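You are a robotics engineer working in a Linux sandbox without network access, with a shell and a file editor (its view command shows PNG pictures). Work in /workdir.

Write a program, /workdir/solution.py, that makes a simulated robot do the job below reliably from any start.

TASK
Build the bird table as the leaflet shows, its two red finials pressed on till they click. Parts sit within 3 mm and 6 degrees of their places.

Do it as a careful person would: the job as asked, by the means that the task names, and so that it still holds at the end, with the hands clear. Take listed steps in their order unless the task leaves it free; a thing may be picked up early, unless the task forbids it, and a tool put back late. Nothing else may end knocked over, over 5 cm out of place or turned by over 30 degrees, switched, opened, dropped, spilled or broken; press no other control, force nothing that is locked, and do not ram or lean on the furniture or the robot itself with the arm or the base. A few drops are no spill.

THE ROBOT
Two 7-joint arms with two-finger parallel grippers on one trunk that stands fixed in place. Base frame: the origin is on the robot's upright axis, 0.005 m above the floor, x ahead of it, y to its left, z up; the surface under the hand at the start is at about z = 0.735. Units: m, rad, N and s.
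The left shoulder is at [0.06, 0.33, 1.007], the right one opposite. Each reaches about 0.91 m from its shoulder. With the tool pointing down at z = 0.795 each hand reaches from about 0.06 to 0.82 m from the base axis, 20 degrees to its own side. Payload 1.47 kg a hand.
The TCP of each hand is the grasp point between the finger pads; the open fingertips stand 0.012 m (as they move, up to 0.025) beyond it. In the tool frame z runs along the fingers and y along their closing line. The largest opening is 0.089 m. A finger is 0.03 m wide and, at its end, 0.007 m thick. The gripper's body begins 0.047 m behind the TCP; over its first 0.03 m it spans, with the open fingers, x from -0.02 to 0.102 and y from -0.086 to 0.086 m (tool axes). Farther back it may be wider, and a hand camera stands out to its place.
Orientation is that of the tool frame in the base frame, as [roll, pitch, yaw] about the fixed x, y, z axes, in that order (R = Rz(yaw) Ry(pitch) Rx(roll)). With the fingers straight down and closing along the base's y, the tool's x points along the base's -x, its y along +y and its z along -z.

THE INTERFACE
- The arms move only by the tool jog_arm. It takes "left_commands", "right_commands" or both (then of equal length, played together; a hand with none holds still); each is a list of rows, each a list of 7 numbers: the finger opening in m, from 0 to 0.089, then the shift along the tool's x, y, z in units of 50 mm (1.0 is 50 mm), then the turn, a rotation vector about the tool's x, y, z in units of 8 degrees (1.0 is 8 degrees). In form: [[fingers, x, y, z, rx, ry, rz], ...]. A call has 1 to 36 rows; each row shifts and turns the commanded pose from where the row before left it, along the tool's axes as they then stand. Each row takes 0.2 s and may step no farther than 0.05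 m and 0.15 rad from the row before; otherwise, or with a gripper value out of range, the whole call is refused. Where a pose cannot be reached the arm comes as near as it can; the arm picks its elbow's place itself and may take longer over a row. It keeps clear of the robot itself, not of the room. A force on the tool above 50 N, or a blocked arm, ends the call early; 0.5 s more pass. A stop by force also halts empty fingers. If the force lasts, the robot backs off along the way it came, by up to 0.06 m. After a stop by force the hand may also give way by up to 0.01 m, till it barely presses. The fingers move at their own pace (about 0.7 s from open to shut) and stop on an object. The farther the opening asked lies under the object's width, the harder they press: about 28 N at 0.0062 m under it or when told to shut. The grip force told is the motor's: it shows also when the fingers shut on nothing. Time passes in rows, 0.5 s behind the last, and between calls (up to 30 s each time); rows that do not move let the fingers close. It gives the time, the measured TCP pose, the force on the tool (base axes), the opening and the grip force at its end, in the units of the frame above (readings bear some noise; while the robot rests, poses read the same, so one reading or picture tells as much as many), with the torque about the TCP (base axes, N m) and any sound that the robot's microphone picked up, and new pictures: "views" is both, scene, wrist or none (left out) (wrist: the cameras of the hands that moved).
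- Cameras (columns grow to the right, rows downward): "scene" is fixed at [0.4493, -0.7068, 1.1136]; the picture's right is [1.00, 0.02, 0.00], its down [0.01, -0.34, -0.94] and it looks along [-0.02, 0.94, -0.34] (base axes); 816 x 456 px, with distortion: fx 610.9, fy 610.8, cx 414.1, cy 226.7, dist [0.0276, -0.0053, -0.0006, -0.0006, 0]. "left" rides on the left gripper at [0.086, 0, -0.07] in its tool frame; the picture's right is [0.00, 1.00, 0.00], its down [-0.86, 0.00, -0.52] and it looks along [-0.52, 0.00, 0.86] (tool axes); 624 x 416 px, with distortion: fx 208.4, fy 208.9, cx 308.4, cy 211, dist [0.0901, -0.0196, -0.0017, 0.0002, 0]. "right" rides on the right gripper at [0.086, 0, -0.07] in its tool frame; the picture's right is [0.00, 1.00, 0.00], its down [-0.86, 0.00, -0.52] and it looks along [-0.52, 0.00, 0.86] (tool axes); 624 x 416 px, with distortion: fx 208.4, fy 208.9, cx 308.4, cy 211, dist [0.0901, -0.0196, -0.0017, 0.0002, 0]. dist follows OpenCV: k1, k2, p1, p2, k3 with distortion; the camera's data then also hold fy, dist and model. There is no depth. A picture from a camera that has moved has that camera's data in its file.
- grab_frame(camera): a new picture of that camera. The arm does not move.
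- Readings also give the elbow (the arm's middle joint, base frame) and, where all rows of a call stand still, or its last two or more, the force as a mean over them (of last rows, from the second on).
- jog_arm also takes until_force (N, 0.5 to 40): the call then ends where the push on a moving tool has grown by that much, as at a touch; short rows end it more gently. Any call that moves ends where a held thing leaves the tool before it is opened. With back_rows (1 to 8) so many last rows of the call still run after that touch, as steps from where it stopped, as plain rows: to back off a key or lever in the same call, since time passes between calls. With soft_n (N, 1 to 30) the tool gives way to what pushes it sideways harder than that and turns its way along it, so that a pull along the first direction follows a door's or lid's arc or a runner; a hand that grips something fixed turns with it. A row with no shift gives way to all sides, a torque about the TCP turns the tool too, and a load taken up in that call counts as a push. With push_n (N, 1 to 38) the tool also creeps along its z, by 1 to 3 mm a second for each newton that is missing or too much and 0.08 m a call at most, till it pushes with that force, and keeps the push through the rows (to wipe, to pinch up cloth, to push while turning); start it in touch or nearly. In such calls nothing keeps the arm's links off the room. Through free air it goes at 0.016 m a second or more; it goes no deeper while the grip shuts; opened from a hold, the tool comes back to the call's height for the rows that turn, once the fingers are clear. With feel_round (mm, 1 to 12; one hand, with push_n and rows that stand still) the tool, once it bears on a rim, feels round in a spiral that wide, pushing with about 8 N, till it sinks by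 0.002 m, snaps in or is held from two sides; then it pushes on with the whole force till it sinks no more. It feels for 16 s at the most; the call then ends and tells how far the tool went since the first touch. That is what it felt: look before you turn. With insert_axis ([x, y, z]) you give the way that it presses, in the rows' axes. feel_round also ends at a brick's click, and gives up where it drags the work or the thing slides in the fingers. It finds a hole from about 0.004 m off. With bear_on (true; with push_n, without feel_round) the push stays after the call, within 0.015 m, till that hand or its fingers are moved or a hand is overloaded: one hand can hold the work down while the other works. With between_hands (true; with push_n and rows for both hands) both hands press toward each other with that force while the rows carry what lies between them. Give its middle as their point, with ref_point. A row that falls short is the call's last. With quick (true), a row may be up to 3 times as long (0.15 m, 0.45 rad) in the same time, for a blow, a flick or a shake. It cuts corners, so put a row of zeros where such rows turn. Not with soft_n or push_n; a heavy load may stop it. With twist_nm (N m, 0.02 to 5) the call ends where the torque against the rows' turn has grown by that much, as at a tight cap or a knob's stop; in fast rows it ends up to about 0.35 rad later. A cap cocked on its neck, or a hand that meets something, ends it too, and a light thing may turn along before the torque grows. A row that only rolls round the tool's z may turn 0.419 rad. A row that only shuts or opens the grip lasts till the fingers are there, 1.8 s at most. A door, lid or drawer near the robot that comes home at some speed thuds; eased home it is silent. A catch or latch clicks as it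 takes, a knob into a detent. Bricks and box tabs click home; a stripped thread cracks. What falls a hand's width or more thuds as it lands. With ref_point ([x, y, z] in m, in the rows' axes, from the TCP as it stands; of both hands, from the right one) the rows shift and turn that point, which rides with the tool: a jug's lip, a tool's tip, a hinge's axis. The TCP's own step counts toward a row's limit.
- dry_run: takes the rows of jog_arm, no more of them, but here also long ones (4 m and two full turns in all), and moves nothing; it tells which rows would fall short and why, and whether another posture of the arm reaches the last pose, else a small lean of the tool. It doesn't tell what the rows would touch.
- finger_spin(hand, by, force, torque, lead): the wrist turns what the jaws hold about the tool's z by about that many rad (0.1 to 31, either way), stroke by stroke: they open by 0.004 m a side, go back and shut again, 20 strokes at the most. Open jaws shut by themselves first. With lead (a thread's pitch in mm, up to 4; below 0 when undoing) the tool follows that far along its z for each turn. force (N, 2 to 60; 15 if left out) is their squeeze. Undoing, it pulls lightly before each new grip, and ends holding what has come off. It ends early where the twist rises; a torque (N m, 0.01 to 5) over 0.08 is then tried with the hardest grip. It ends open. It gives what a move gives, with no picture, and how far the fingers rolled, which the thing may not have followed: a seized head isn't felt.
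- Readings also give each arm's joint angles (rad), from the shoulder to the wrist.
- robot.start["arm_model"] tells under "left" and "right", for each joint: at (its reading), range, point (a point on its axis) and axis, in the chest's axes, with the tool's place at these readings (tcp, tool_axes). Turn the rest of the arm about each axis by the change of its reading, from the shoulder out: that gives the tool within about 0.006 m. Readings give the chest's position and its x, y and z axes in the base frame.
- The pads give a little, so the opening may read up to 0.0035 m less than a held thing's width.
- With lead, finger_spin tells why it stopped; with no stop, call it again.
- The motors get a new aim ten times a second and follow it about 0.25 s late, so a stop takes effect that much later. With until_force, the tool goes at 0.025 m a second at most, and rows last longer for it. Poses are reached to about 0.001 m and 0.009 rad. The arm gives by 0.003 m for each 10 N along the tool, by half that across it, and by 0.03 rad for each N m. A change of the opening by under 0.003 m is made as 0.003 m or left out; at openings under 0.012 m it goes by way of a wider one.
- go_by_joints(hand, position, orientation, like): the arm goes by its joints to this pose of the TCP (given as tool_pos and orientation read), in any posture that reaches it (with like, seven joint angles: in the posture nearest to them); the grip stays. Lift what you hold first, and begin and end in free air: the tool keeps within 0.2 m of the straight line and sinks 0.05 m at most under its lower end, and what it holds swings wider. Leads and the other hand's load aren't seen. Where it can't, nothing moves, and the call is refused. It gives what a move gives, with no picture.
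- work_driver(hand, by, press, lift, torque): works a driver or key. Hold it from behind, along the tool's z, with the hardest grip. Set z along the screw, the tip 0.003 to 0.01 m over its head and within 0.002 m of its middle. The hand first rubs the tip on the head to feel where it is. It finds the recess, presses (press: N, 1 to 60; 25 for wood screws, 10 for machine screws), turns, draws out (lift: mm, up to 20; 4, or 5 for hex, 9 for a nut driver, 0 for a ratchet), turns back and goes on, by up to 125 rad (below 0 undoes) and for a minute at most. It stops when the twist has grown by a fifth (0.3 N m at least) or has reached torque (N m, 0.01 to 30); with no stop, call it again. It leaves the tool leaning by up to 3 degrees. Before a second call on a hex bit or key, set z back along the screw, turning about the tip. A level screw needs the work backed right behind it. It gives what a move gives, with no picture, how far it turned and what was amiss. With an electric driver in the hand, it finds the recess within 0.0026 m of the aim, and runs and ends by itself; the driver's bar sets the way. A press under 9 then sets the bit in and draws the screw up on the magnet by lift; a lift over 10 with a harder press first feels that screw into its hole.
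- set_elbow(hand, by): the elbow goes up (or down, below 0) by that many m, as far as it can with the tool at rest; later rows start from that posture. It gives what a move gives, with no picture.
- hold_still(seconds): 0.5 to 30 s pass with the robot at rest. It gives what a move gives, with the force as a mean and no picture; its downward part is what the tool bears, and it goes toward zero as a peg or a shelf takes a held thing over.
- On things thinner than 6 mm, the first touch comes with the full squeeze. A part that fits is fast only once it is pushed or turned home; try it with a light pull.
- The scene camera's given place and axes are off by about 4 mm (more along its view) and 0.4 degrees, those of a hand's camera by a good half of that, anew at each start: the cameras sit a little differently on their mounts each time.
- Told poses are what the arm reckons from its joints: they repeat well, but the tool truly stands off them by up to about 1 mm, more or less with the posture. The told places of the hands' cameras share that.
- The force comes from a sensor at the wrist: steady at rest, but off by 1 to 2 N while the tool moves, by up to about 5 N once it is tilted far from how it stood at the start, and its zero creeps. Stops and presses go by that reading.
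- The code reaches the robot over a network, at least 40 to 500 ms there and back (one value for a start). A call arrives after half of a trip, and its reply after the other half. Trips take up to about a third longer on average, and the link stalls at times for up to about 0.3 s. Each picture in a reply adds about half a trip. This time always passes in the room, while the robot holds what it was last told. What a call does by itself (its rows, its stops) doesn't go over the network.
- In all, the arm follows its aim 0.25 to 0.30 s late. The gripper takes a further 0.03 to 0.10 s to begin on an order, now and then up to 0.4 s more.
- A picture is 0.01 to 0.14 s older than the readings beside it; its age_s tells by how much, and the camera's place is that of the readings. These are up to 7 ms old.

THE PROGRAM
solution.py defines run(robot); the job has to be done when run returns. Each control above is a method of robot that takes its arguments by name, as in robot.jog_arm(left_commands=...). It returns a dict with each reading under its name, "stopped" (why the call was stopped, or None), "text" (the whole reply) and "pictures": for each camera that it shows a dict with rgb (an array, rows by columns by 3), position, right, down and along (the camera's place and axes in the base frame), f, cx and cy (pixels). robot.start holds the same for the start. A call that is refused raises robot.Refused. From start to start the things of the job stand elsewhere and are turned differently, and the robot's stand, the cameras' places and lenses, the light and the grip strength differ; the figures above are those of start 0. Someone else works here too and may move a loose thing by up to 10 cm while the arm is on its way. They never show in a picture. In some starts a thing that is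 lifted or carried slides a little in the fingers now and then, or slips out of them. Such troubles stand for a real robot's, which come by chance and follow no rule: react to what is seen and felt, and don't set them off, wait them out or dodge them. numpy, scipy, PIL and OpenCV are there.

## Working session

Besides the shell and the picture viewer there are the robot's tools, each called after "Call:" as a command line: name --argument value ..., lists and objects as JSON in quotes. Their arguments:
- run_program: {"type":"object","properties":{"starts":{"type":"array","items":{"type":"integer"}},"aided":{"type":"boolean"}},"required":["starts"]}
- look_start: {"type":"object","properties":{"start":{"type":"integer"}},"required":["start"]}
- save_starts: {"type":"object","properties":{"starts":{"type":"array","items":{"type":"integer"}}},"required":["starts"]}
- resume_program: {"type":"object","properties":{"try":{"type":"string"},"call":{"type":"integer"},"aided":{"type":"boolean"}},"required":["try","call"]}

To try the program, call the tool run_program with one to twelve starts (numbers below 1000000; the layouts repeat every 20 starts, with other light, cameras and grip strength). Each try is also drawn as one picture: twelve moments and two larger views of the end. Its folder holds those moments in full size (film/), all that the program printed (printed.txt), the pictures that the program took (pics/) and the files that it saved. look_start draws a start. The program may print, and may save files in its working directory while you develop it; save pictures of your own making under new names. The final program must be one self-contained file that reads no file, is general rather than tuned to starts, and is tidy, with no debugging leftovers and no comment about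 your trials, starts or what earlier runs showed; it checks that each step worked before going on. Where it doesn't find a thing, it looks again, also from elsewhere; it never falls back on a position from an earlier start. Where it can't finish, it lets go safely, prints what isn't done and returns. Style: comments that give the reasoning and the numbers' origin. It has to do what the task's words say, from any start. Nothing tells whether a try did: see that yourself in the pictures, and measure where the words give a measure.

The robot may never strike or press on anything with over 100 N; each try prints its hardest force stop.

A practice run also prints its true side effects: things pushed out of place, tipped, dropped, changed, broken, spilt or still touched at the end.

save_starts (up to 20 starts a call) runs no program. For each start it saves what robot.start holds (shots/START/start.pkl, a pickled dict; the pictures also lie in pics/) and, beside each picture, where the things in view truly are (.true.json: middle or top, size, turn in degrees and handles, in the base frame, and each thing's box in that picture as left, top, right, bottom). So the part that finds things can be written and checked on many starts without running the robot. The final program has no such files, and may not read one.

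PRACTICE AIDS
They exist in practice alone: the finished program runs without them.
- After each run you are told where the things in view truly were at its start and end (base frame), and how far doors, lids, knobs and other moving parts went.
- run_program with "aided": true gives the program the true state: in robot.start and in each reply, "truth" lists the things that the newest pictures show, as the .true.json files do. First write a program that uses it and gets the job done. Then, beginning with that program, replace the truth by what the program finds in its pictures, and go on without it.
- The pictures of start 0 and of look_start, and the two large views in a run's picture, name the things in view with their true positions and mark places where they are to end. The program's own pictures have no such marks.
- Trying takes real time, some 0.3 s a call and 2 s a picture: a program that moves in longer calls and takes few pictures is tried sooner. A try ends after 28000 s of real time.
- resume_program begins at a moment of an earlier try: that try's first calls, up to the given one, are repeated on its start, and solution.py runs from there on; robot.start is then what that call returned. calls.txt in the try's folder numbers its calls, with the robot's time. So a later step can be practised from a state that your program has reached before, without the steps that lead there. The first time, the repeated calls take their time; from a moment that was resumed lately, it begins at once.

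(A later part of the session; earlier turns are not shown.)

```bash
cd /workdir/runs; grep -v 'found\|KEY taken\|settle' 009_start38/log.txt | sed 's/  */ /g; s/\[ /[/g' | grep -v ' floor \[\| mates\|confirm\|in hand' | cut -c1-170
```

```text
[30] [0.64, 0.31, 0.41, 0.36]
[30] [0.27, 0.34, 0.44, 0.69]
[30] table 0.7441690989253837 {'scene': array([0.82, -3.5 , 1.01, 0.04, -0.29, -0.21]), 'left': array([0.19, 0.31, -0.12, -0.11, -0.01, 0.02]), 'right': array([0.35, 1.87
[30] PLAN short slat left True 0.5 [0, 0] [-0. 0. 37.27]
[31] KEY left_mean force [-0.38, -0.04, -0.35]
[31] KEY right_mean force [-0.01, -0.07, 0.32]
[31] KEY left joints allow a turn about the tool's z of [1.222, -4.887]
[33] KEY left joints allow a turn about the tool's z of [2.793, -3.84]
[35] KEY left joints allow a turn about the tool's z of [2.967, -3.84]
[36] KEY left joints allow a turn about the tool's z of [2.967, -3.84]
[37] off [0.46 0.2 -0.27 0.08 -0.04 0.01]
[38] KEY left_mean force [-0.06, 0.15, -0.17]
[38] KEY right_mean force [0.08, -0.08, 0.05]
[38] KEY left joints allow a turn about the tool's z of [2.967, -3.84]
[38] gripped 0.0999999999999994 [0. 0.2 -0.1]
[39] KEY left joints allow a turn about the tool's z of [2.967, -3.84]
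[41] KEY left joints allow a turn about the tool's z of [2.793, -3.84]
[43] KEY left joints allow a turn about the tool's z of [1.92, -5.411]
[45] KEY left joints allow a turn about the tool's z of [1.92, -5.411]
[47] KEY left joints allow a turn about the tool's z of [1.92, -5.411]
[48] KEY left joints allow a turn about the tool's z of [1.92, -5.411]
[48] KEY stopped in row 6 (left hand) the force on the tool changed by as much as was asked; the commanded pose now lies on the row's line, as far along as the tool got
[48] push (0, 0) 3.0 True [-0.25 0.23 5.56 -0.04 -0. -0.02] [0.2 0.3 -0.7]
[49] KEY left joints allow a turn about the tool's z of [1.92, -5.411]
[49] KEY stopped in row 7 (left hand) the force on the tool changed by as much as was asked; the commanded pose now lies on the row's line, as far along as the tool got
[49] push (0, 0) 6.0 True [0. -0.34 -0.23 -0.04 -0. 0.1 ] [-0.2 0.2 0.2]
[50] KEY left_mean force [-0.12, 0.11, -0.02]
[50] KEY right_mean force [-0.01, 0.01, 0.16]
[50] KEY left joints allow a turn about the tool's z of [1.92, -5.411]
[51] KEY left joints allow a turn about the tool's z of [1.92, -5.236]
[52] sits 0.79 1.2 [-0.19 0.02 -0.62]
[52] PLAN short slat left True 0.5 [0, 0] [-0. 0. 37.27]
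[53] KEY left_mean force [-0.26, 0.01, -0.34]
[53] KEY right_mean force [-0.08, 0.03, 0.13]
[53] KEY left joints allow a turn about the tool's z of [1.92, -5.236]
[54] KEY left joints allow a turn about the tool's z of [1.396, -5.236]
[56] KEY left joints allow a turn about the tool's z of [2.967, -3.84]
[58] KEY left joints allow a turn about the tool's z of [2.967, -3.84]
[59] KEY left joints allow a turn about the tool's z of [3.142, -3.84]
[60] off [0.57 -0.91 -0.47 0.18 -0.2 -0.07]
[61] KEY left_mean force [-0.17, 0.08, 0.17]
[61] KEY right_mean force [0.0, 0.12, 0.07]
[61] KEY left joints allow a turn about the tool's z of [3.142, -3.84]
[61] gripped 0.0999999999999994 [-0.1 0. 0.2]
[62] KEY left joints allow a turn about the tool's z of [2.967, -3.84]
[64] KEY left joints allow a turn about the tool's z of [2.967, -3.84]
[66] KEY left joints allow a turn about the tool's z of [4.363, -1.571]
[68] KEY left joints allow a turn about the tool's z of [4.363, -1.745]
[70] KEY left joints allow a turn about the tool's z of [4.363, -1.745]
[71] KEY left joints allow a turn about the tool's z of [4.363, -1.745]
[72] KEY left joints allow a turn about the tool's z of [4.363, -1.745]
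[73] KEY left joints allow a turn about the tool's z of [4.363, -1.745]
[74] KEY left joints allow a turn about the tool's z of [4.363, -1.745]
[75] KEY left joints allow a turn about the tool's z of [4.363, -1.745]
[75] KEY stopped in row 9 (left hand) the force on the tool changed by as much as was asked; the commanded pose now lies on the row's line, as far along as the tool got
[75] push (0, 0) 3.0 True [0.33 -0.46 -0.18 0.07 -0.12 -0.23] [0. 0.3 0. ]
[76] KEY left_mean force [-0.08, 0.34, -0.22]
[76] KEY right_mean force [-0.1, 0.11, 0.13]
[76] KEY left joints allow a turn about the tool's z of [4.363, -1.745]
[77] KEY left joints allow a turn about the tool's z of [4.363, -1.571]
[78] sits 0.78 0.8 [0.06 -0.18 -0.56]
[78] PLAN long slat left True 0.5 [0, 0] [-0. 0. 37.27]
[79] KEY left_mean force [-0.09, 0.25, -0.24]
[79] KEY right_mean force [-0.06, 0.11, 0.12]
[79] KEY left joints allow a turn about the tool's z of [4.363, -1.571]
[80] KEY left joints allow a turn about the tool's z of [4.363, -1.571]
[82] KEY left joints allow a turn about the tool's z of [2.618, -3.84]
[84] KEY left joints allow a turn about the tool's z of [2.618, -4.363]
[85] KEY left joints allow a turn about the tool's z of [3.142, -4.363]
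[86] off [-0.25 0.21 -0.28 -0.22 0.13 -0.18]
[87] KEY left_mean force [-0.06, 0.27, -0.17]
[87] KEY right_mean force [-0.13, 0.23, 0.15]
[87] KEY left joints allow a turn about the tool's z of [3.142, -4.363]
[87] gripped 0.0999999999999994 [-0.1 0.3 -0.1]
[88] KEY left joints allow a turn about the tool's z of [3.142, -4.363]
[90] KEY left joints allow a turn about the tool's z of [2.618, -3.84]
[92] KEY left joints allow a turn about the tool's z of [3.316, -4.014]
[94] KEY left joints allow a turn about the tool's z of [3.491, -4.014]
[96] KEY left joints allow a turn about the tool's z of [3.491, -4.014]
[97] KEY left joints allow a turn about the tool's z of [3.316, -4.014]
[98] KEY left joints allow a turn about the tool's z of [3.316, -4.014]
[99] KEY left joints allow a turn about the tool's z of [3.491, -4.014]
[100] KEY left joints allow a turn about the tool's z of [3.491, -4.014]
[101] KEY left joints allow a turn about the tool's z of [3.491, -4.014]
[101] KEY stopped in row 4 (left hand) the force on the tool changed by as much as was asked; the commanded pose now lies on the row's line, as far along as the tool got
[101] push (0, 0) 3.0 True [0.53 0.4 7.09 0.12 0.07 0.3 ] [-0.4 0.7 0.2]
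[102] KEY left joints allow a turn about the tool's z of [3.491, -4.014]
[104] KEY left joints allow a turn about the tool's z of [3.491, -4.014]
[105] KEY left joints allow a turn about the tool's z of [3.491, -4.014]
[106] KEY left joints allow a turn about the tool's z of [3.491, -4.014]
[107] KEY left joints allow a turn about the tool's z of [3.491, -4.014]
[108] KEY left joints allow a turn about the tool's z of [3.316, -4.014]
[109] KEY left joints allow a turn about the tool's z of [3.491, -4.014]
[109] KEY stopped in row 10 (left hand) the force on the tool changed by as much as was asked; the commanded pose now lies on the row's line, as far along as the tool got
[109] push (0, 0) 3.0 True [-0.38 0.23 -0.45 0.05 0.12 -0.1 ] [0. 0.2 0.4]
[110] KEY left_mean force [-0.07, 0.28, -0.15]
[110] KEY right_mean force [-0.16, 0.06, 0.16]
[110] KEY left joints allow a turn about the tool's z of [3.491, -4.014]
[111] KEY left joints allow a turn about the tool's z of [3.316, -3.491]
[112] sits 0.85 0.9 [-0.13 0.49 -0.27]
[112] PLAN long slat left True 0.5 [0, 0] [-0. 0. 37.27]
[113] KEY left_mean force [-0.21, 0.4, -0.31]
[113] KEY right_mean force [-0.19, 0.03, 0.15]
[113] KEY left joints allow a turn about the tool's z of [3.316, -3.491]
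[116] KEY left joints allow a turn about the tool's z of [2.618, -4.189]
[117] KEY left joints allow a turn about the tool's z of [3.142, -4.189]
[118] off [0.08 -0.12 -0.08 0.24 -0.03 0.05]
[119] KEY left_mean force [-0.18, 0.41, -0.14]
[119] KEY right_mean force [-0.28, 0.13, 0.22]
[119] KEY left joints allow a turn about the tool's z of [3.142, -4.189]
[119] gripped 0.0999999999999994 [-0.1 0.4 -0.3]
[120] KEY left joints allow a turn about the tool's z of [3.142, -4.189]
[122] KEY left joints allow a turn about the tool's z of [2.618, -3.665]
[124] KEY left joints allow a turn about the tool's z of [3.142, -3.84]
[126] KEY left joints allow a turn about the tool's z of [3.665, -3.84]
[128] KEY left joints allow a turn about the tool's z of [3.665, -3.84]
[129] KEY left joints allow a turn about the tool's z of [3.665, -3.84]
[130] KEY left joints allow a turn about the tool's z of [3.665, -3.84]
[131] KEY left joints allow a turn about the tool's z of [3.665, -3.84]
[132] KEY left joints allow a turn about the tool's z of [3.665, -3.84]
[133] KEY left joints allow a turn about the tool's z of [3.665, -3.84]
[133] KEY stopped in row 5 (left hand) the force on the tool changed by as much as was asked; the commanded pose now lies on the row's line, as far along as the tool got
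[133] push (0, 0) 3.0 True [-0.58 -0.6 7.28 -0. -0.03 0.04] [-0.4 0.2 0.2]
[134] KEY left joints allow a turn about the tool's z of [3.665, -3.84]
[136] KEY left joints allow a turn about the tool's z of [3.665, -3.84]
[137] KEY left joints allow a turn about the tool's z of [3.665, -3.84]
[138] KEY left joints allow a turn about the tool's z of [3.665, -3.84]
[139] KEY left joints allow a turn about the tool's z of [3.665, -3.84]
[140] KEY left joints allow a turn about the tool's z of [3.665, -3.84]
[141] KEY left joints allow a turn about the tool's z of [3.665, -3.84]
[141] KEY stopped in row 10 (left hand) the force on the tool changed by as much as was asked; the commanded pose now lies on the row's line, as far along as the tool got
[141] push (0, 0) 3.0 True [-0.02 -0.3 -0.57 -0.04 -0.09 -0.13] [0.3 0.3 0.1]
[142] KEY left_mean force [0.22, 0.31, -0.19]
[142] KEY right_mean force [-0.14, 0.04, 0.11]
[142] KEY left joints allow a turn about the tool's z of [3.665, -3.84]
[143] KEY left joints allow a turn about the tool's z of [3.142, -3.142]
[144] sits 0.89 1.2 [0.17 -0.53 -0.61]
[144] PLAN apple peg right True 0.9 [0, 0] [-0. 0. 30.99]
[145] KEY left_mean force [0.15, 0.14, -0.28]
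[145] KEY right_mean force [-0.06, 0.06, 0.13]
[145] KEY right joints allow a turn about the tool's z of [3.491, -5.236]
[148] KEY right joints allow a turn about the tool's z of [0.524, -5.585]
[150] KEY right joints allow a turn about the tool's z of [0.524, -5.585]
[151] KEY right joints allow a turn about the tool's z of [0.698, -6.283]
[152] off [-0.58 -0.44 -0.48 0.11 -0.1 -0.05]
[153] KEY left_mean force [0.15, 0.18, -0.23]
[153] KEY right_mean force [-0.03, 0.11, -0.08]
[153] KEY right joints allow a turn about the tool's z of [0.698, -6.283]
[153] gripped 0.0 [0. 0.1 -0.1]
[154] KEY right joints allow a turn about the tool's z of [0.524, -5.585]
[156] KEY right joints allow a turn about the tool's z of [0.524, -5.585]
[158] KEY right joints allow a turn about the tool's z of [1.92, -4.887]
[160] KEY right joints allow a turn about the tool's z of [1.92, -4.887]
[162] KEY right joints allow a turn about the tool's z of [1.92, -4.887]
[163] KEY right joints allow a turn about the tool's z of [1.92, -4.887]
[164] KEY right joints allow a turn about the tool's z of [1.92, -4.887]
[165] KEY right joints allow a turn about the tool's z of [1.92, -4.887]
[166] KEY right joints allow a turn about the tool's z of [1.92, -4.887]
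[167] KEY right joints allow a turn about the tool's z of [1.92, -4.887]
[167] KEY stopped in row 6 (right hand) the force on the tool changed by as much as was asked; the commanded pose now lies on the row's line, as far along as the tool got
[167] push (0, 0) 3.0 True [-0.58 -0.64 11.32 -0.01 0.01 0.32] [0.2 0.1 0.7]
[168] KEY right joints allow a turn about the tool's z of [1.92, -4.887]
[168] KEY stopped in row 4 (right hand) the force on the tool changed by as much as was asked; the commanded pose now lies on the row's line, as far along as the tool got
[168] push (0, 0) 6.0 True [-0.7 -1.19 11.32 -0.01 0.01 0.32] [0.1 -0.2 0.5]
[169] KEY right joints allow a turn about the tool's z of [1.92, -4.887]
[171] KEY right joints allow a turn about the tool's z of [1.92, -4.887]
[172] KEY right joints allow a turn about the tool's z of [1.92, -4.887]
[173] KEY right joints allow a turn about the tool's z of [1.92, -4.887]
[174] KEY right joints allow a turn about the tool's z of [1.92, -4.887]
[175] KEY right joints allow a turn about the tool's z of [1.92, -4.887]
[176] KEY right joints allow a turn about the tool's z of [1.92, -4.887]
[176] KEY stopped in row 5 (right hand) the force on the tool changed by as much as was asked; the commanded pose now lies on the row's line, as far along as the tool got
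[176] push (0, 0) 3.0 True [-0.49 0.04 11.66 -0.03 -0.08 -0.26] [-0.1 0.1 0.4]
[177] KEY right joints allow a turn about the tool's z of [1.92, -4.887]
[177] KEY stopped in row 5 (right hand) the force on the tool changed by as much as was asked; the commanded pose now lies on the row's line, as far along as the tool got
[177] push (0, 0) 6.0 True [-0.56 -0.59 11.66 -0.03 -0.08 -0.26] [-0.4 0.1 0.4]
[178] KEY right joints allow a turn about the tool's z of [1.92, -4.887]
[180] KEY right joints allow a turn about the tool's z of [1.92, -4.887]
[181] KEY right joints allow a turn about the tool's z of [1.92, -4.887]
[182] KEY right joints allow a turn about the tool's z of [1.92, -4.887]
[183] KEY right joints allow a turn about the tool's z of [1.92, -4.887]
[184] KEY right joints allow a turn about the tool's z of [1.92, -4.887]
[185] KEY right joints allow a turn about the tool's z of [1.92, -4.887]
[185] KEY stopped in row 6 (right hand) the force on the tool changed by as much as was asked; the commanded pose now lies on the row's line, as far along as the tool got
[185] push (0, 0.4) 3.0 True [-0.32 0.37 11.32 0.09 0.11 -0.26] [0. 0.1 0.7]
[186] KEY right joints allow a turn about the tool's z of [1.92, -4.887]
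[186] KEY stopped in row 5 (right hand) the force on the tool changed by as much as was asked; the commanded pose now lies on the row's line, as far along as the tool got
[186] push (0, 0.4) 6.0 True [-0.44 -0.15 11.32 0.15 0.11 -0.27] [-0.2 -0.1 0.6]
[187] KEY right joints allow a turn about the tool's z of [1.92, -4.887]
[189] KEY right joints allow a turn about the tool's z of [1.92, -4.887]
[190] KEY right joints allow a turn about the tool's z of [1.92, -4.887]
[191] KEY right joints allow a turn about the tool's z of [1.92, -4.887]
[192] KEY right joints allow a turn about the tool's z of [1.92, -4.887]
[193] KEY right joints allow a turn about the tool's z of [1.92, -4.887]
[194] KEY right joints allow a turn about the tool's z of [1.92, -4.887]
[194] KEY stopped in row 6 (right hand) the force on the tool changed by as much as was asked; the commanded pose now lies on the row's line, as far along as the tool got
[194] push (0, -0.4) 3.0 True [0.64 -0.45 10.44 0.16 -0.25 0.33] [-0.2 0.2 0.4]
[195] KEY right joints allow a turn about the tool's z of [1.92, -4.887]
[195] KEY stopped in row 5 (right hand) the force on the tool changed by as much as was asked; the commanded pose now lies on the row's line, as far along as the tool got
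[195] push (0, -0.4) 6.0 True [0.73 -0.39 10.24 0.16 -0.25 0.33] [-0.4 0.2 0.2]
[196] KEY right joints allow a turn about the tool's z of [1.92, -4.887]
[198] KEY right joints allow a turn about the tool's z of [1.92, -4.887]
[199] KEY right joints allow a turn about the tool's z of [1.92, -4.887]
< truncated lines 204-489 >
... -0.22, 0.2]
[440] KEY left joints allow a turn about the tool's z of [2.793, -4.363]
[440] gripped -0.10000000000000286 [0.6 -0.5 -0.3]
[441] KEY left joints allow a turn about the tool's z of [2.793, -4.363]
[443] KEY left joints allow a turn about the tool's z of [2.443, -4.014]
[445] KEY left joints allow a turn about the tool's z of [4.363, -1.745]
[447] KEY left joints allow a turn about the tool's z of [4.363, -1.745]
[449] KEY left joints allow a turn about the tool's z of [4.363, -1.745]
[450] KEY left joints allow a turn about the tool's z of [4.363, -1.745]
[451] KEY left joints allow a turn about the tool's z of [4.363, -1.745]
[452] KEY left joints allow a turn about the tool's z of [4.363, -1.745]
[453] KEY left joints allow a turn about the tool's z of [4.363, -1.745]
[454] KEY left joints allow a turn about the tool's z of [4.363, -1.745]
[454] KEY stopped in row 11 (left hand) the force on the tool changed by as much as was asked; the commanded pose now lies on the row's line, as far along as the tool got
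[454] push (0, 0) 3.0 True [-0.04 0.15 0.15 -0.11 0.09 0.13] [0.3 0. 0.1]
[455] KEY left_mean force [0.45, -0.15, -0.2]
[455] KEY right_mean force [0.12, -0.11, 0.13]
[455] KEY left joints allow a turn about the tool's z of [4.363, -1.745]
[456] KEY left joints allow a turn about the tool's z of [4.538, -1.745]
[457] sits 0.81 1.8 [1.19 0.14 -1.24]
[457] PLAN ridge beam right True 0.7 [0, 0] [-0. 0. 35.46]
[458] KEY left_mean force [0.61, -0.17, -0.4]
[458] KEY right_mean force [0.07, -0.1, 0.26]
[458] KEY right joints allow a turn about the tool's z of [3.491, -5.236]
[459] KEY left joints allow a turn about the tool's z of [4.538, -1.745]
[463] KEY right joints allow a turn about the tool's z of [1.745, -5.411]
[464] KEY right joints allow a turn about the tool's z of [1.745, -5.585]
[465] off [0.03 0.37 -0.22 -0.1 -0.23 0.3 ]
[466] KEY left_mean force [0.78, -0.2, -0.41]
[466] KEY right_mean force [-0.03, -0.24, 0.45]
[466] KEY right joints allow a turn about the tool's z of [1.745, -5.585]
[466] gripped 0.0999999999999994 [-0.1 -0.1 0.4]
[467] KEY right joints allow a turn about the tool's z of [1.745, -5.585]
[469] KEY right joints allow a turn about the tool's z of [1.222, -5.411]
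[471] KEY right joints allow a turn about the tool's z of [1.745, -4.712]
[473] KEY right joints allow a turn about the tool's z of [1.745, -4.712]
[475] KEY right joints allow a turn about the tool's z of [1.745, -4.712]
[476] KEY right joints allow a turn about the tool's z of [1.745, -4.712]
[477] KEY right joints allow a turn about the tool's z of [1.745, -4.712]
[478] KEY right joints allow a turn about the tool's z of [1.745, -4.712]
[479] KEY right joints allow a turn about the tool's z of [1.745, -4.712]
[480] KEY right joints allow a turn about the tool's z of [1.745, -4.712]
[480] KEY stopped in row 18 (right hand) the force on the tool changed by as much as was asked; the commanded pose now lies on the row's line, as far along as the tool go
[480] push (0, 0) 3.0 True [0.64 -0. -0.76 -0.12 -0.1 0.02] [0.1 0. 0.3]
[481] KEY left_mean force [0.52, -0.18, -0.5]
[481] KEY right_mean force [0.05, -0.12, 0.18]
[481] KEY right joints allow a turn about the tool's z of [1.745, -4.712]
[482] KEY right joints allow a turn about the tool's z of [1.745, -4.712]
[483] sits 0.71 1.5 [0.43 -0.03 -0.59]
[483] PLAN roof panel left True 2.4 [0, 27] [-0. 0. 37.26]
[484] KEY left_mean force [0.52, -0.14, -0.5]
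[484] KEY right_mean force [-0.04, -0.05, 0.18]
[484] KEY left joints allow a turn about the tool's z of [5.236, -3.491]
[488] KEY left joints allow a turn about the tool's z of [2.793, -3.665]
[489] KEY left joints allow a turn about the tool's z of [3.316, -4.189]
[490] off [0.18 0.63 -1.01 -0.19 0.12 0.01]
[491] KEY left_mean force [0.55, -0.15, -0.44]
[491] KEY right_mean force [-0.05, -0.03, 0.21]
[491] KEY left joints allow a turn about the tool's z of [3.316, -4.189]
[491] gripped 0.5000000000000004 [0.4 -0.1 -0.5]
[492] KEY left joints allow a turn about the tool's z of [3.316, -4.189]
[494] KEY left joints allow a turn about the tool's z of [2.618, -3.491]
[497] KEY left joints allow a turn about the tool's z of [0.873, -5.411]
[499] KEY left joints allow a turn about the tool's z of [0.873, -5.411]
[500] KEY left joints allow a turn about the tool's z of [0.873, -5.411]
[501] KEY left joints allow a turn about the tool's z of [0.873, -5.411]
[502] KEY left joints allow a turn about the tool's z of [0.873, -5.411]
[503] KEY left joints allow a turn about the tool's z of [0.873, -5.411]
[504] KEY left joints allow a turn about the tool's z of [0.873, -5.411]
[504] KEY stopped in row 15 (left hand) the force on the tool changed by as much as was asked; the commanded pose now lies on the row's line, as far along as the tool got
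[504] push (0, 0) 3.0 True [-0.58 0.07 -0.05 0.3 -0.11 -0.35] [1.1 0.1 0. ]
[505] KEY left_mean force [0.75, -0.09, -0.14]
[505] KEY right_mean force [-0.16, 0.15, 0.37]
[505] KEY left joints allow a turn about the tool's z of [0.873, -5.411]
[506] KEY left joints allow a turn about the tool's z of [0.873, -5.411]
[507] sits 0.73 0.7 [-0.52 -0.38 -0.16]
[507] PLAN roof panel left True 2.4 [0, 27] [-0. 0. 37.26]
[508] KEY left_mean force [0.59, -0.2, -0.36]
[508] KEY right_mean force [-0.15, 0.14, 0.34]
[508] KEY left joints allow a turn about the tool's z of [0.873, -5.411]
[511] KEY left joints allow a turn about the tool's z of [2.443, -3.491]
[512] KEY left joints allow a turn about the tool's z of [2.443, -3.665]
[513] off [0.56 0.07 -0.48 -0.33 -0.03 -0. ]
[514] KEY left_mean force [0.56, -0.37, -0.31]
[514] KEY right_mean force [-0.08, 0.12, 0.4]
[514] KEY left joints allow a turn about the tool's z of [2.443, -3.665]
[514] gripped 0.5000000000000004 [0.5 -0.3 -0.5]
[515] KEY left joints allow a turn about the tool's z of [2.443, -3.491]
[517] KEY left joints allow a turn about the tool's z of [2.618, -3.84]
[519] KEY left joints allow a turn about the tool's z of [5.061, -1.047]
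[521] KEY left joints allow a turn about the tool's z of [5.061, -1.047]
[523] KEY left joints allow a turn about the tool's z of [5.061, -1.047]
[524] KEY left joints allow a turn about the tool's z of [5.061, -1.047]
[525] KEY left joints allow a turn about the tool's z of [5.061, -1.047]
[526] KEY left joints allow a turn about the tool's z of [5.061, -1.047]
[527] KEY left joints allow a turn about the tool's z of [5.061, -1.047]
[528] KEY left joints allow a turn about the tool's z of [5.061, -1.047]
[528] KEY stopped in row 15 (left hand) the force on the tool changed by as much as was asked; the commanded pose now lies on the row's line, as far along as the tool got
[528] push (0, 0) 3.0 True [0.23 0.49 0.34 0.1 -0.05 0.06] [0.2 -0.7 -0.2]
[529] KEY left_mean force [0.24, -0.41, -0.32]
[529] KEY right_mean force [-0.08, -0.08, 0.42]
[529] KEY left joints allow a turn about the tool's z of [5.061, -1.047]
[530] KEY left joints allow a turn about the tool's z of [5.061, -1.047]
[531] sits 0.77 0.5 [-0.23 -0.4 0.06]
[531] PLAN ridge cap left True 0.9 [0, 0] [-0. 0. 26.56]
[532] KEY left_mean force [0.26, -0.18, -0.59]
[532] KEY right_mean force [-0.05, -0.09, 0.49]
[532] KEY left joints allow a turn about the tool's z of [5.061, -1.047]
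[533] KEY left joints allow a turn about the tool's z of [4.887, -1.047]
[535] KEY left joints allow a turn about the tool's z of [1.396, -5.76]
[537] KEY left joints allow a turn about the tool's z of [1.396, -5.76]
[538] KEY left joints allow a turn about the tool's z of [1.396, -5.76]
[539] off [-0.35 -0.4 -0.99 0.26 -0.29 0.06]
[540] KEY left_mean force [0.46, -0.45, -0.26]
[540] KEY right_mean force [-0.09, -0.06, 0.63]
[540] KEY left joints allow a turn about the tool's z of [1.396, -5.76]
[540] gripped -6.938893903907228e-15 [0.2 -0.6 0.1]
[541] KEY left joints allow a turn about the tool's z of [1.396, -5.76]
[543] KEY left joints allow a turn about the tool's z of [1.047, -5.76]
[546] KEY left joints allow a turn about the tool's z of [2.793, -3.142]
[548] KEY left joints allow a turn about the tool's z of [2.793, -3.142]
[549] KEY left joints allow a turn about the tool's z of [2.793, -3.142]
[550] KEY left joints allow a turn about the tool's z of [2.793, -3.142]
[551] KEY left joints allow a turn about the tool's z of [2.793, -3.142]
[552] KEY left joints allow a turn about the tool's z of [2.793, -3.142]
[553] KEY left joints allow a turn about the tool's z of [2.793, -3.142]
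[553] KEY stopped in row 19 (left hand) the force on the tool changed by as much as was asked; the commanded pose now lies on the row's line, as far along as the tool got
[553] push (0, 0) 3.0 True [0.36 0.24 -0.48 -0.02 -0.24 0.03] [0.5 -0.3 -0.1]
[554] KEY left_mean force [0.33, -0.21, -0.21]
[554] KEY right_mean force [-0.2, -0.18, 0.45]
[554] KEY left joints allow a turn about the tool's z of [2.793, -3.142]
[555] KEY left joints allow a turn about the tool's z of [2.793, -3.142]
[556] sits 0.95 1.7 [-0.13 0.4 -0.87]
[556] PLAN finial right True 2.3 [13, 14] [5.41 0. 31.73]
[557] KEY left_mean force [0.41, -0.29, -0.3]
[557] KEY right_mean force [-0.16, -0.2, 0.47]
[557] KEY right joints allow a turn about the tool's z of [3.491, -5.236]
[561] KEY right joints allow a turn about the tool's z of [3.665, -3.665]
[562] KEY right joints allow a turn about the tool's z of [3.665, -3.665]
[563] off [0.57 0.26 -1.1 -0.13 -0.06 -0.1 ]
[564] KEY left_mean force [0.23, -0.34, -0.2]
[564] KEY right_mean force [-0.45, -0.15, 0.45]
[564] KEY right joints allow a turn about the tool's z of [3.665, -3.665]
[564] gripped 0.0999999999999994 [-0.3 -0.2 0.4]
[565] KEY right joints allow a turn about the tool's z of [3.665, -3.665]
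[567] KEY right joints allow a turn about the tool's z of [3.142, -3.142]
[570] KEY right joints allow a turn about the tool's z of [0.698, -5.934]
[572] KEY right joints allow a turn about the tool's z of [0.698, -5.934]
[573] KEY right joints allow a turn about the tool's z of [0.698, -5.934]
[574] KEY right joints allow a turn about the tool's z of [0.698, -5.934]
[575] KEY right joints allow a turn about the tool's z of [0.698, -5.934]
[576] KEY right joints allow a turn about the tool's z of [0.698, -5.934]
[577] KEY right joints allow a turn about the tool's z of [0.698, -5.934]
[577] KEY stopped in row 5 (right hand) the force on the tool changed by as much as was asked; the commanded pose now lies on the row's line, as far along as the tool got
[577] push (0, 0) 3.0 True [-0.42 0.1 10.48 -0.06 0.02 -0.12] [-0.1 0.1 1.1]
[578] KEY right joints allow a turn about the tool's z of [0.698, -5.934]
[580] KEY right joints allow a turn about the tool's z of [0.698, -5.934]
[581] KEY right joints allow a turn about the tool's z of [0.698, -5.934]
[582] KEY right joints allow a turn about the tool's z of [0.698, -5.934]
[583] KEY right joints allow a turn about the tool's z of [0.698, -5.934]
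[584] KEY right joints allow a turn about the tool's z of [0.698, -5.934]
[585] KEY right joints allow a turn about the tool's z of [0.698, -5.934]
[585] KEY stopped in row 5 (right hand) the force on the tool changed by as much as was asked; the commanded pose now lies on the row's line, as far along as the tool got
[585] push (0, 0) 3.0 True [-0.19 0.4 10.34 0.11 -0.06 -0.05] [0. 0. 0.6]
[586] KEY right joints allow a turn about the tool's z of [0.698, -5.934]
[588] KEY right joints allow a turn about the tool's z of [0.698, -5.934]
[589] KEY right joints allow a turn about the tool's z of [0.698, -5.934]
[590] KEY right joints allow a turn about the tool's z of [0.698, -5.934]
[590] KEY stopped in row 5 (right hand) the force on the tool changed by as much as was asked; the commanded pose now lies on the row's line, as far along as the tool got
[590] push (0, 0.4) 3.0 True [0.52 0.91 10.45 -0.01 -0.15 0.07] [-0.1 0. 0.4]
[591] KEY right joints allow a turn about the tool's z of [0.698, -5.934]
[593] KEY right joints allow a turn about the tool's z of [0.698, -5.934]
[594] KEY right joints allow a turn about the tool's z of [0.698, -5.934]
[595] KEY right joints allow a turn about the tool's z of [0.698, -5.934]
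[596] KEY right joints allow a turn about the tool's z of [0.698, -5.934]
[597] KEY right joints allow a turn about the tool's z of [0.698, -5.934]
[598] KEY right joints allow a turn about the tool's z of [0.698, -5.934]
[598] KEY stopped in row 11 (right hand) the force on the tool changed by as much as was asked; the commanded pose now lies on the row's line, as far along as the tool go
[598] push (0, -0.4) 3.0 True [-0.17 0.4 1.84 0.09 -0.1 0. ] [0. 0.1 1.6]
[599] KEY left_mean force [0.33, -0.22, -0.3]
[599] KEY right_mean force [-0.02, -0.1, 0.75]
[599] KEY right joints allow a turn about the tool's z of [0.698, -5.934]
[600] KEY right joints allow a turn about the tool's z of [0.524, -5.934]
[601] KEY left_mean force [0.36, -0.16, -0.26]
[601] KEY right_mean force [0.01, -0.04, 0.48]
[601] KEY left joints allow a turn about the tool's z of [5.236, -3.491]
[604] KEY left joints allow a turn about the tool's z of [0.698, -5.585]
[605] KEY left joints allow a turn about the tool's z of [0.698, -5.585]
[605] KEY stopped in row 8 (left hand) the force on the tool changed by as much as was asked; the commanded pose now lies on the row's line, as far along as the tool got
[605] press 0 5 -1.2162286486184781 [0.4 0. 0.8] 
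[606] KEY left joints allow a turn about the tool's z of [0.698, -5.585]
[606] KEY stopped in row 8 (left hand) the force on the tool changed by as much as was asked; the commanded pose now lies on the row's line, as far along as the tool got
[606] press 0 10 -1.2162286486184781 [0. -0.2 1.5] 
[607] KEY left joints allow a turn about the tool's z of [0.698, -5.585]
[607] KEY heard snap
[607] KEY stopped in row 11 (left hand) the force on the tool changed by as much as was asked; the commanded pose now lies on the row's line, as far along as the tool got
[607] press 0 15 -2.416228648618457 [0.4 0.1 1.5] 
[608] KEY left joints allow a turn about the tool's z of [0.698, -5.585]
[608] KEY stopped in row 13 (left hand) the force on the tool changed by as much as was asked; the commanded pose now lies on the row's line, as far along as the tool got
[608] press 0 20 -2.316228648618468 [0. 0. 1.1] 
[609] KEY left joints allow a turn about the tool's z of [0.698, -5.585]
[609] press 0 30 -2.916228648618402 [-4.1 2.2 26.3] 
[610] KEY left_mean force [-4.13, 2.3, 26.37]
[610] KEY right_mean force [-0.07, 0.03, 0.8]
[610] KEY left joints allow a turn about the tool's z of [0.698, -5.585]
[610] press 0 38 -2.916228648618402 [-4.1 2.2 26.4] 
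[611] KEY left joints allow a turn about the tool's z of [0.698, -5.585]
[612] KEY left_mean force [0.55, -0.17, -0.37]
[612] KEY right_mean force [-0.03, 0.06, 0.77]
[612] KEY left joints allow a turn about the tool's z of [0.698, -5.585]
[613] sits 0.77 0.8 [0.03 0.05 0.78]
[614] wall 1310 in calls 1221 cpu 85
```

View /workdir/runs/009_start38/film.png

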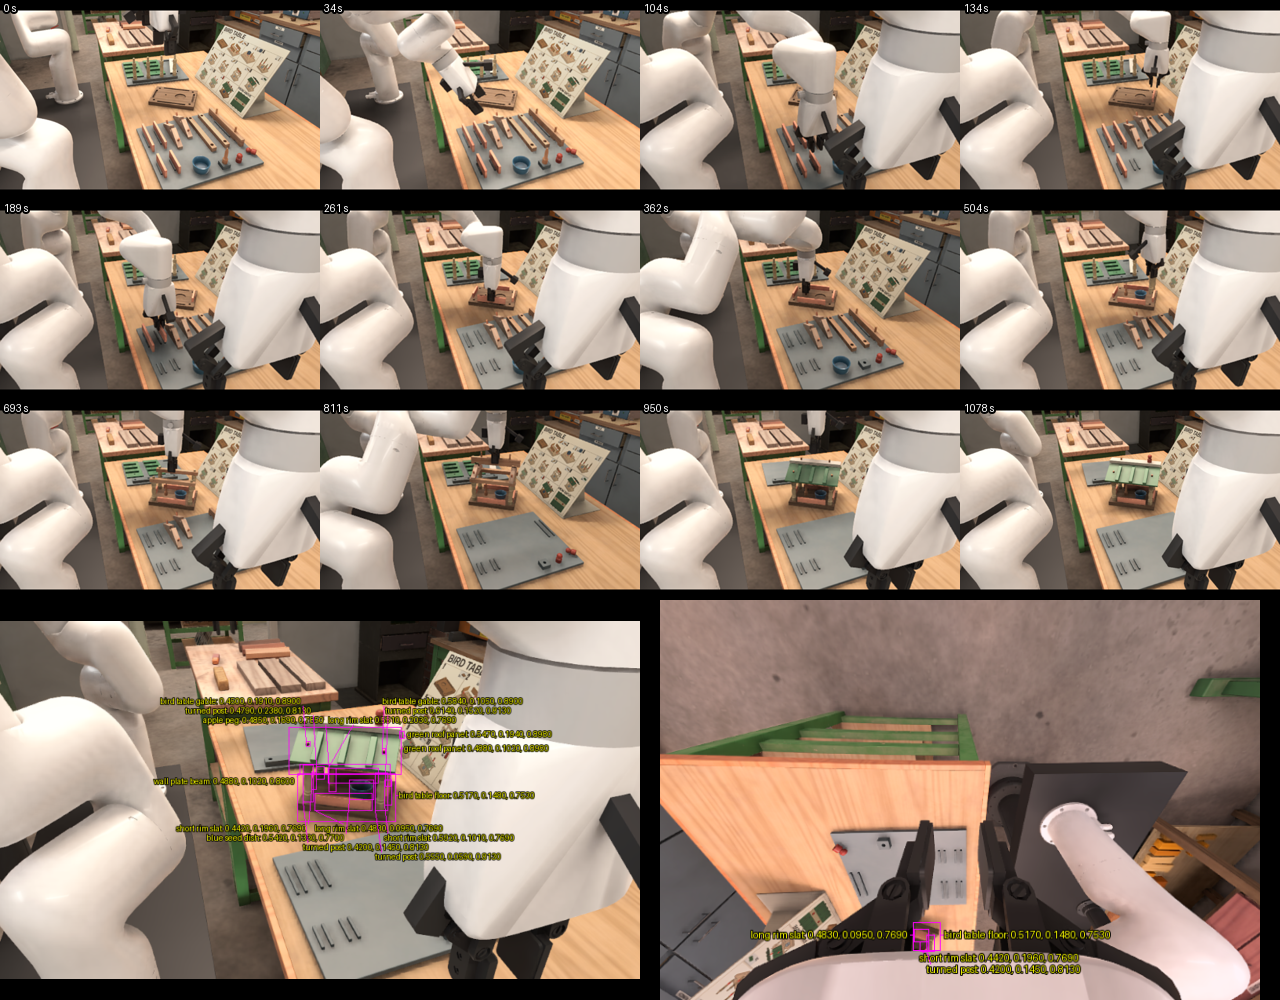

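```bash
cd /workdir && wc -l dev/src/*.py dev/rec.py && cat dev/mk.sh && cat dev/rec.py && ls runs
```

```text
   84 dev/src/10_geometry.py
  276 dev/src/20_shape.py
  176 dev/src/25_kit.py
  144 dev/src/30_view.py
   90 dev/src/35_fit.py
  149 dev/src/40_search.py
  173 dev/src/50_arm.py
  210 dev/src/60_bench.py
  144 dev/src/70_plan.py
  198 dev/src/80_build.py
   36 dev/rec.py
 1680 total
#!/bin/bash
# dev build: sources + optional extra script + recorder
cd /workdir/dev; (echo "import os; os.environ['OPENBLAS_NUM_THREADS']='1'"; cat src/*.py "$@" rec.py) > ../solution.py; python -m pyflakes ../solution.py 2>/dev/null; python -c "import ast;ast.parse(open('../solution.py').read())"
# ---- dev recorder -----------------------------------------------------------
import pickle as _pk, time as _tm, traceback as _tb
np.set_printoptions(precision=2,suppress=True,linewidth=200)
_LOG=None; _REC=None
def log(*a):
    print(f'[{_REC.n if _REC else 0}]',*a,file=_LOG,flush=True)
def desc(b): return f"{b.shape.name} {b.centre/MM} {Rotation.from_matrix(b.T[:3,:3]).as_euler('xyz',degrees=True)}"
def dump(bench,name):
    _pk.dump(dict(table=bench.table,mounts=bench.rig.mounts,n=_REC.n,aims=[(a.aim,a.jaws) for a in bench.rig.arms],**{k:[(b.shape.name,b.T) for b in getattr(bench,k)] for k in('fixtures','loose','built')}),open(f'{name}.pkl','wb'))
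class _Rec:
    def __init__(s,robot):
        s.r=robot; s.start=robot.start; s.Refused=robot.Refused; s.f=open('rec.pkl','wb'); s.n=0; s.put('start',{},robot.start); s.t=0
    def put(s,name,k,o):
        if isinstance(o,dict):
            o=dict(o); o['pictures']={c:{a:b for a,b in p.items() if a!='rgb'} for c,p in o.get('pictures',{}).items()}
        _pk.dump((name,k,o),s.f); s.f.flush()
    def __getattr__(s,name):
        def f(**k):
            s.n+=1; t=_tm.time()
            try: o=getattr(s.r,name)(**k)
            except s.Refused as e: s.put(name,k,str(e)); log('REFUSED',name,e); raise
            s.t+=_tm.time()-t
            s.put(name,k,o)
            for key in o:
                if key not in s.start and key not in('stopped','text'): log('KEY',key,o[key])
            if o.get('stopped') and 'until_force' not in k: log('STOPPED',o['stopped'])
            if 'click' in o['text'] or 'thud' in o['text']: log('TEXT',[l for l in o['text'].split('\n') if 'click' in l or 'thud' in l])
            return o
        return f
_run=run
def run(robot):
    global _LOG,_REC
    _LOG=open('log.txt','w'); _REC=_Rec(robot); t=_tm.time()
    try: _run(_REC)
    except Exception as e: log(_tb.format_exc()); print('EXC',repr(e))
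    finally: log('wall',round(_tm.time()-t),'in calls',round(_REC.t),'cpu',round(_tm.process_time()))
002_start13
003_start0
004_start0
005_start0
005_start2
006_start0
007_start21
007_start22
007_start23
007_start24
007_start25
007_start26
007_start27
007_start28
007_start29
007_start30
007_start31
007_start32
008_start33
008_start34
008_start35
008_start36
008_start37
008_start38
008_start39
009_start38
009_start41
```

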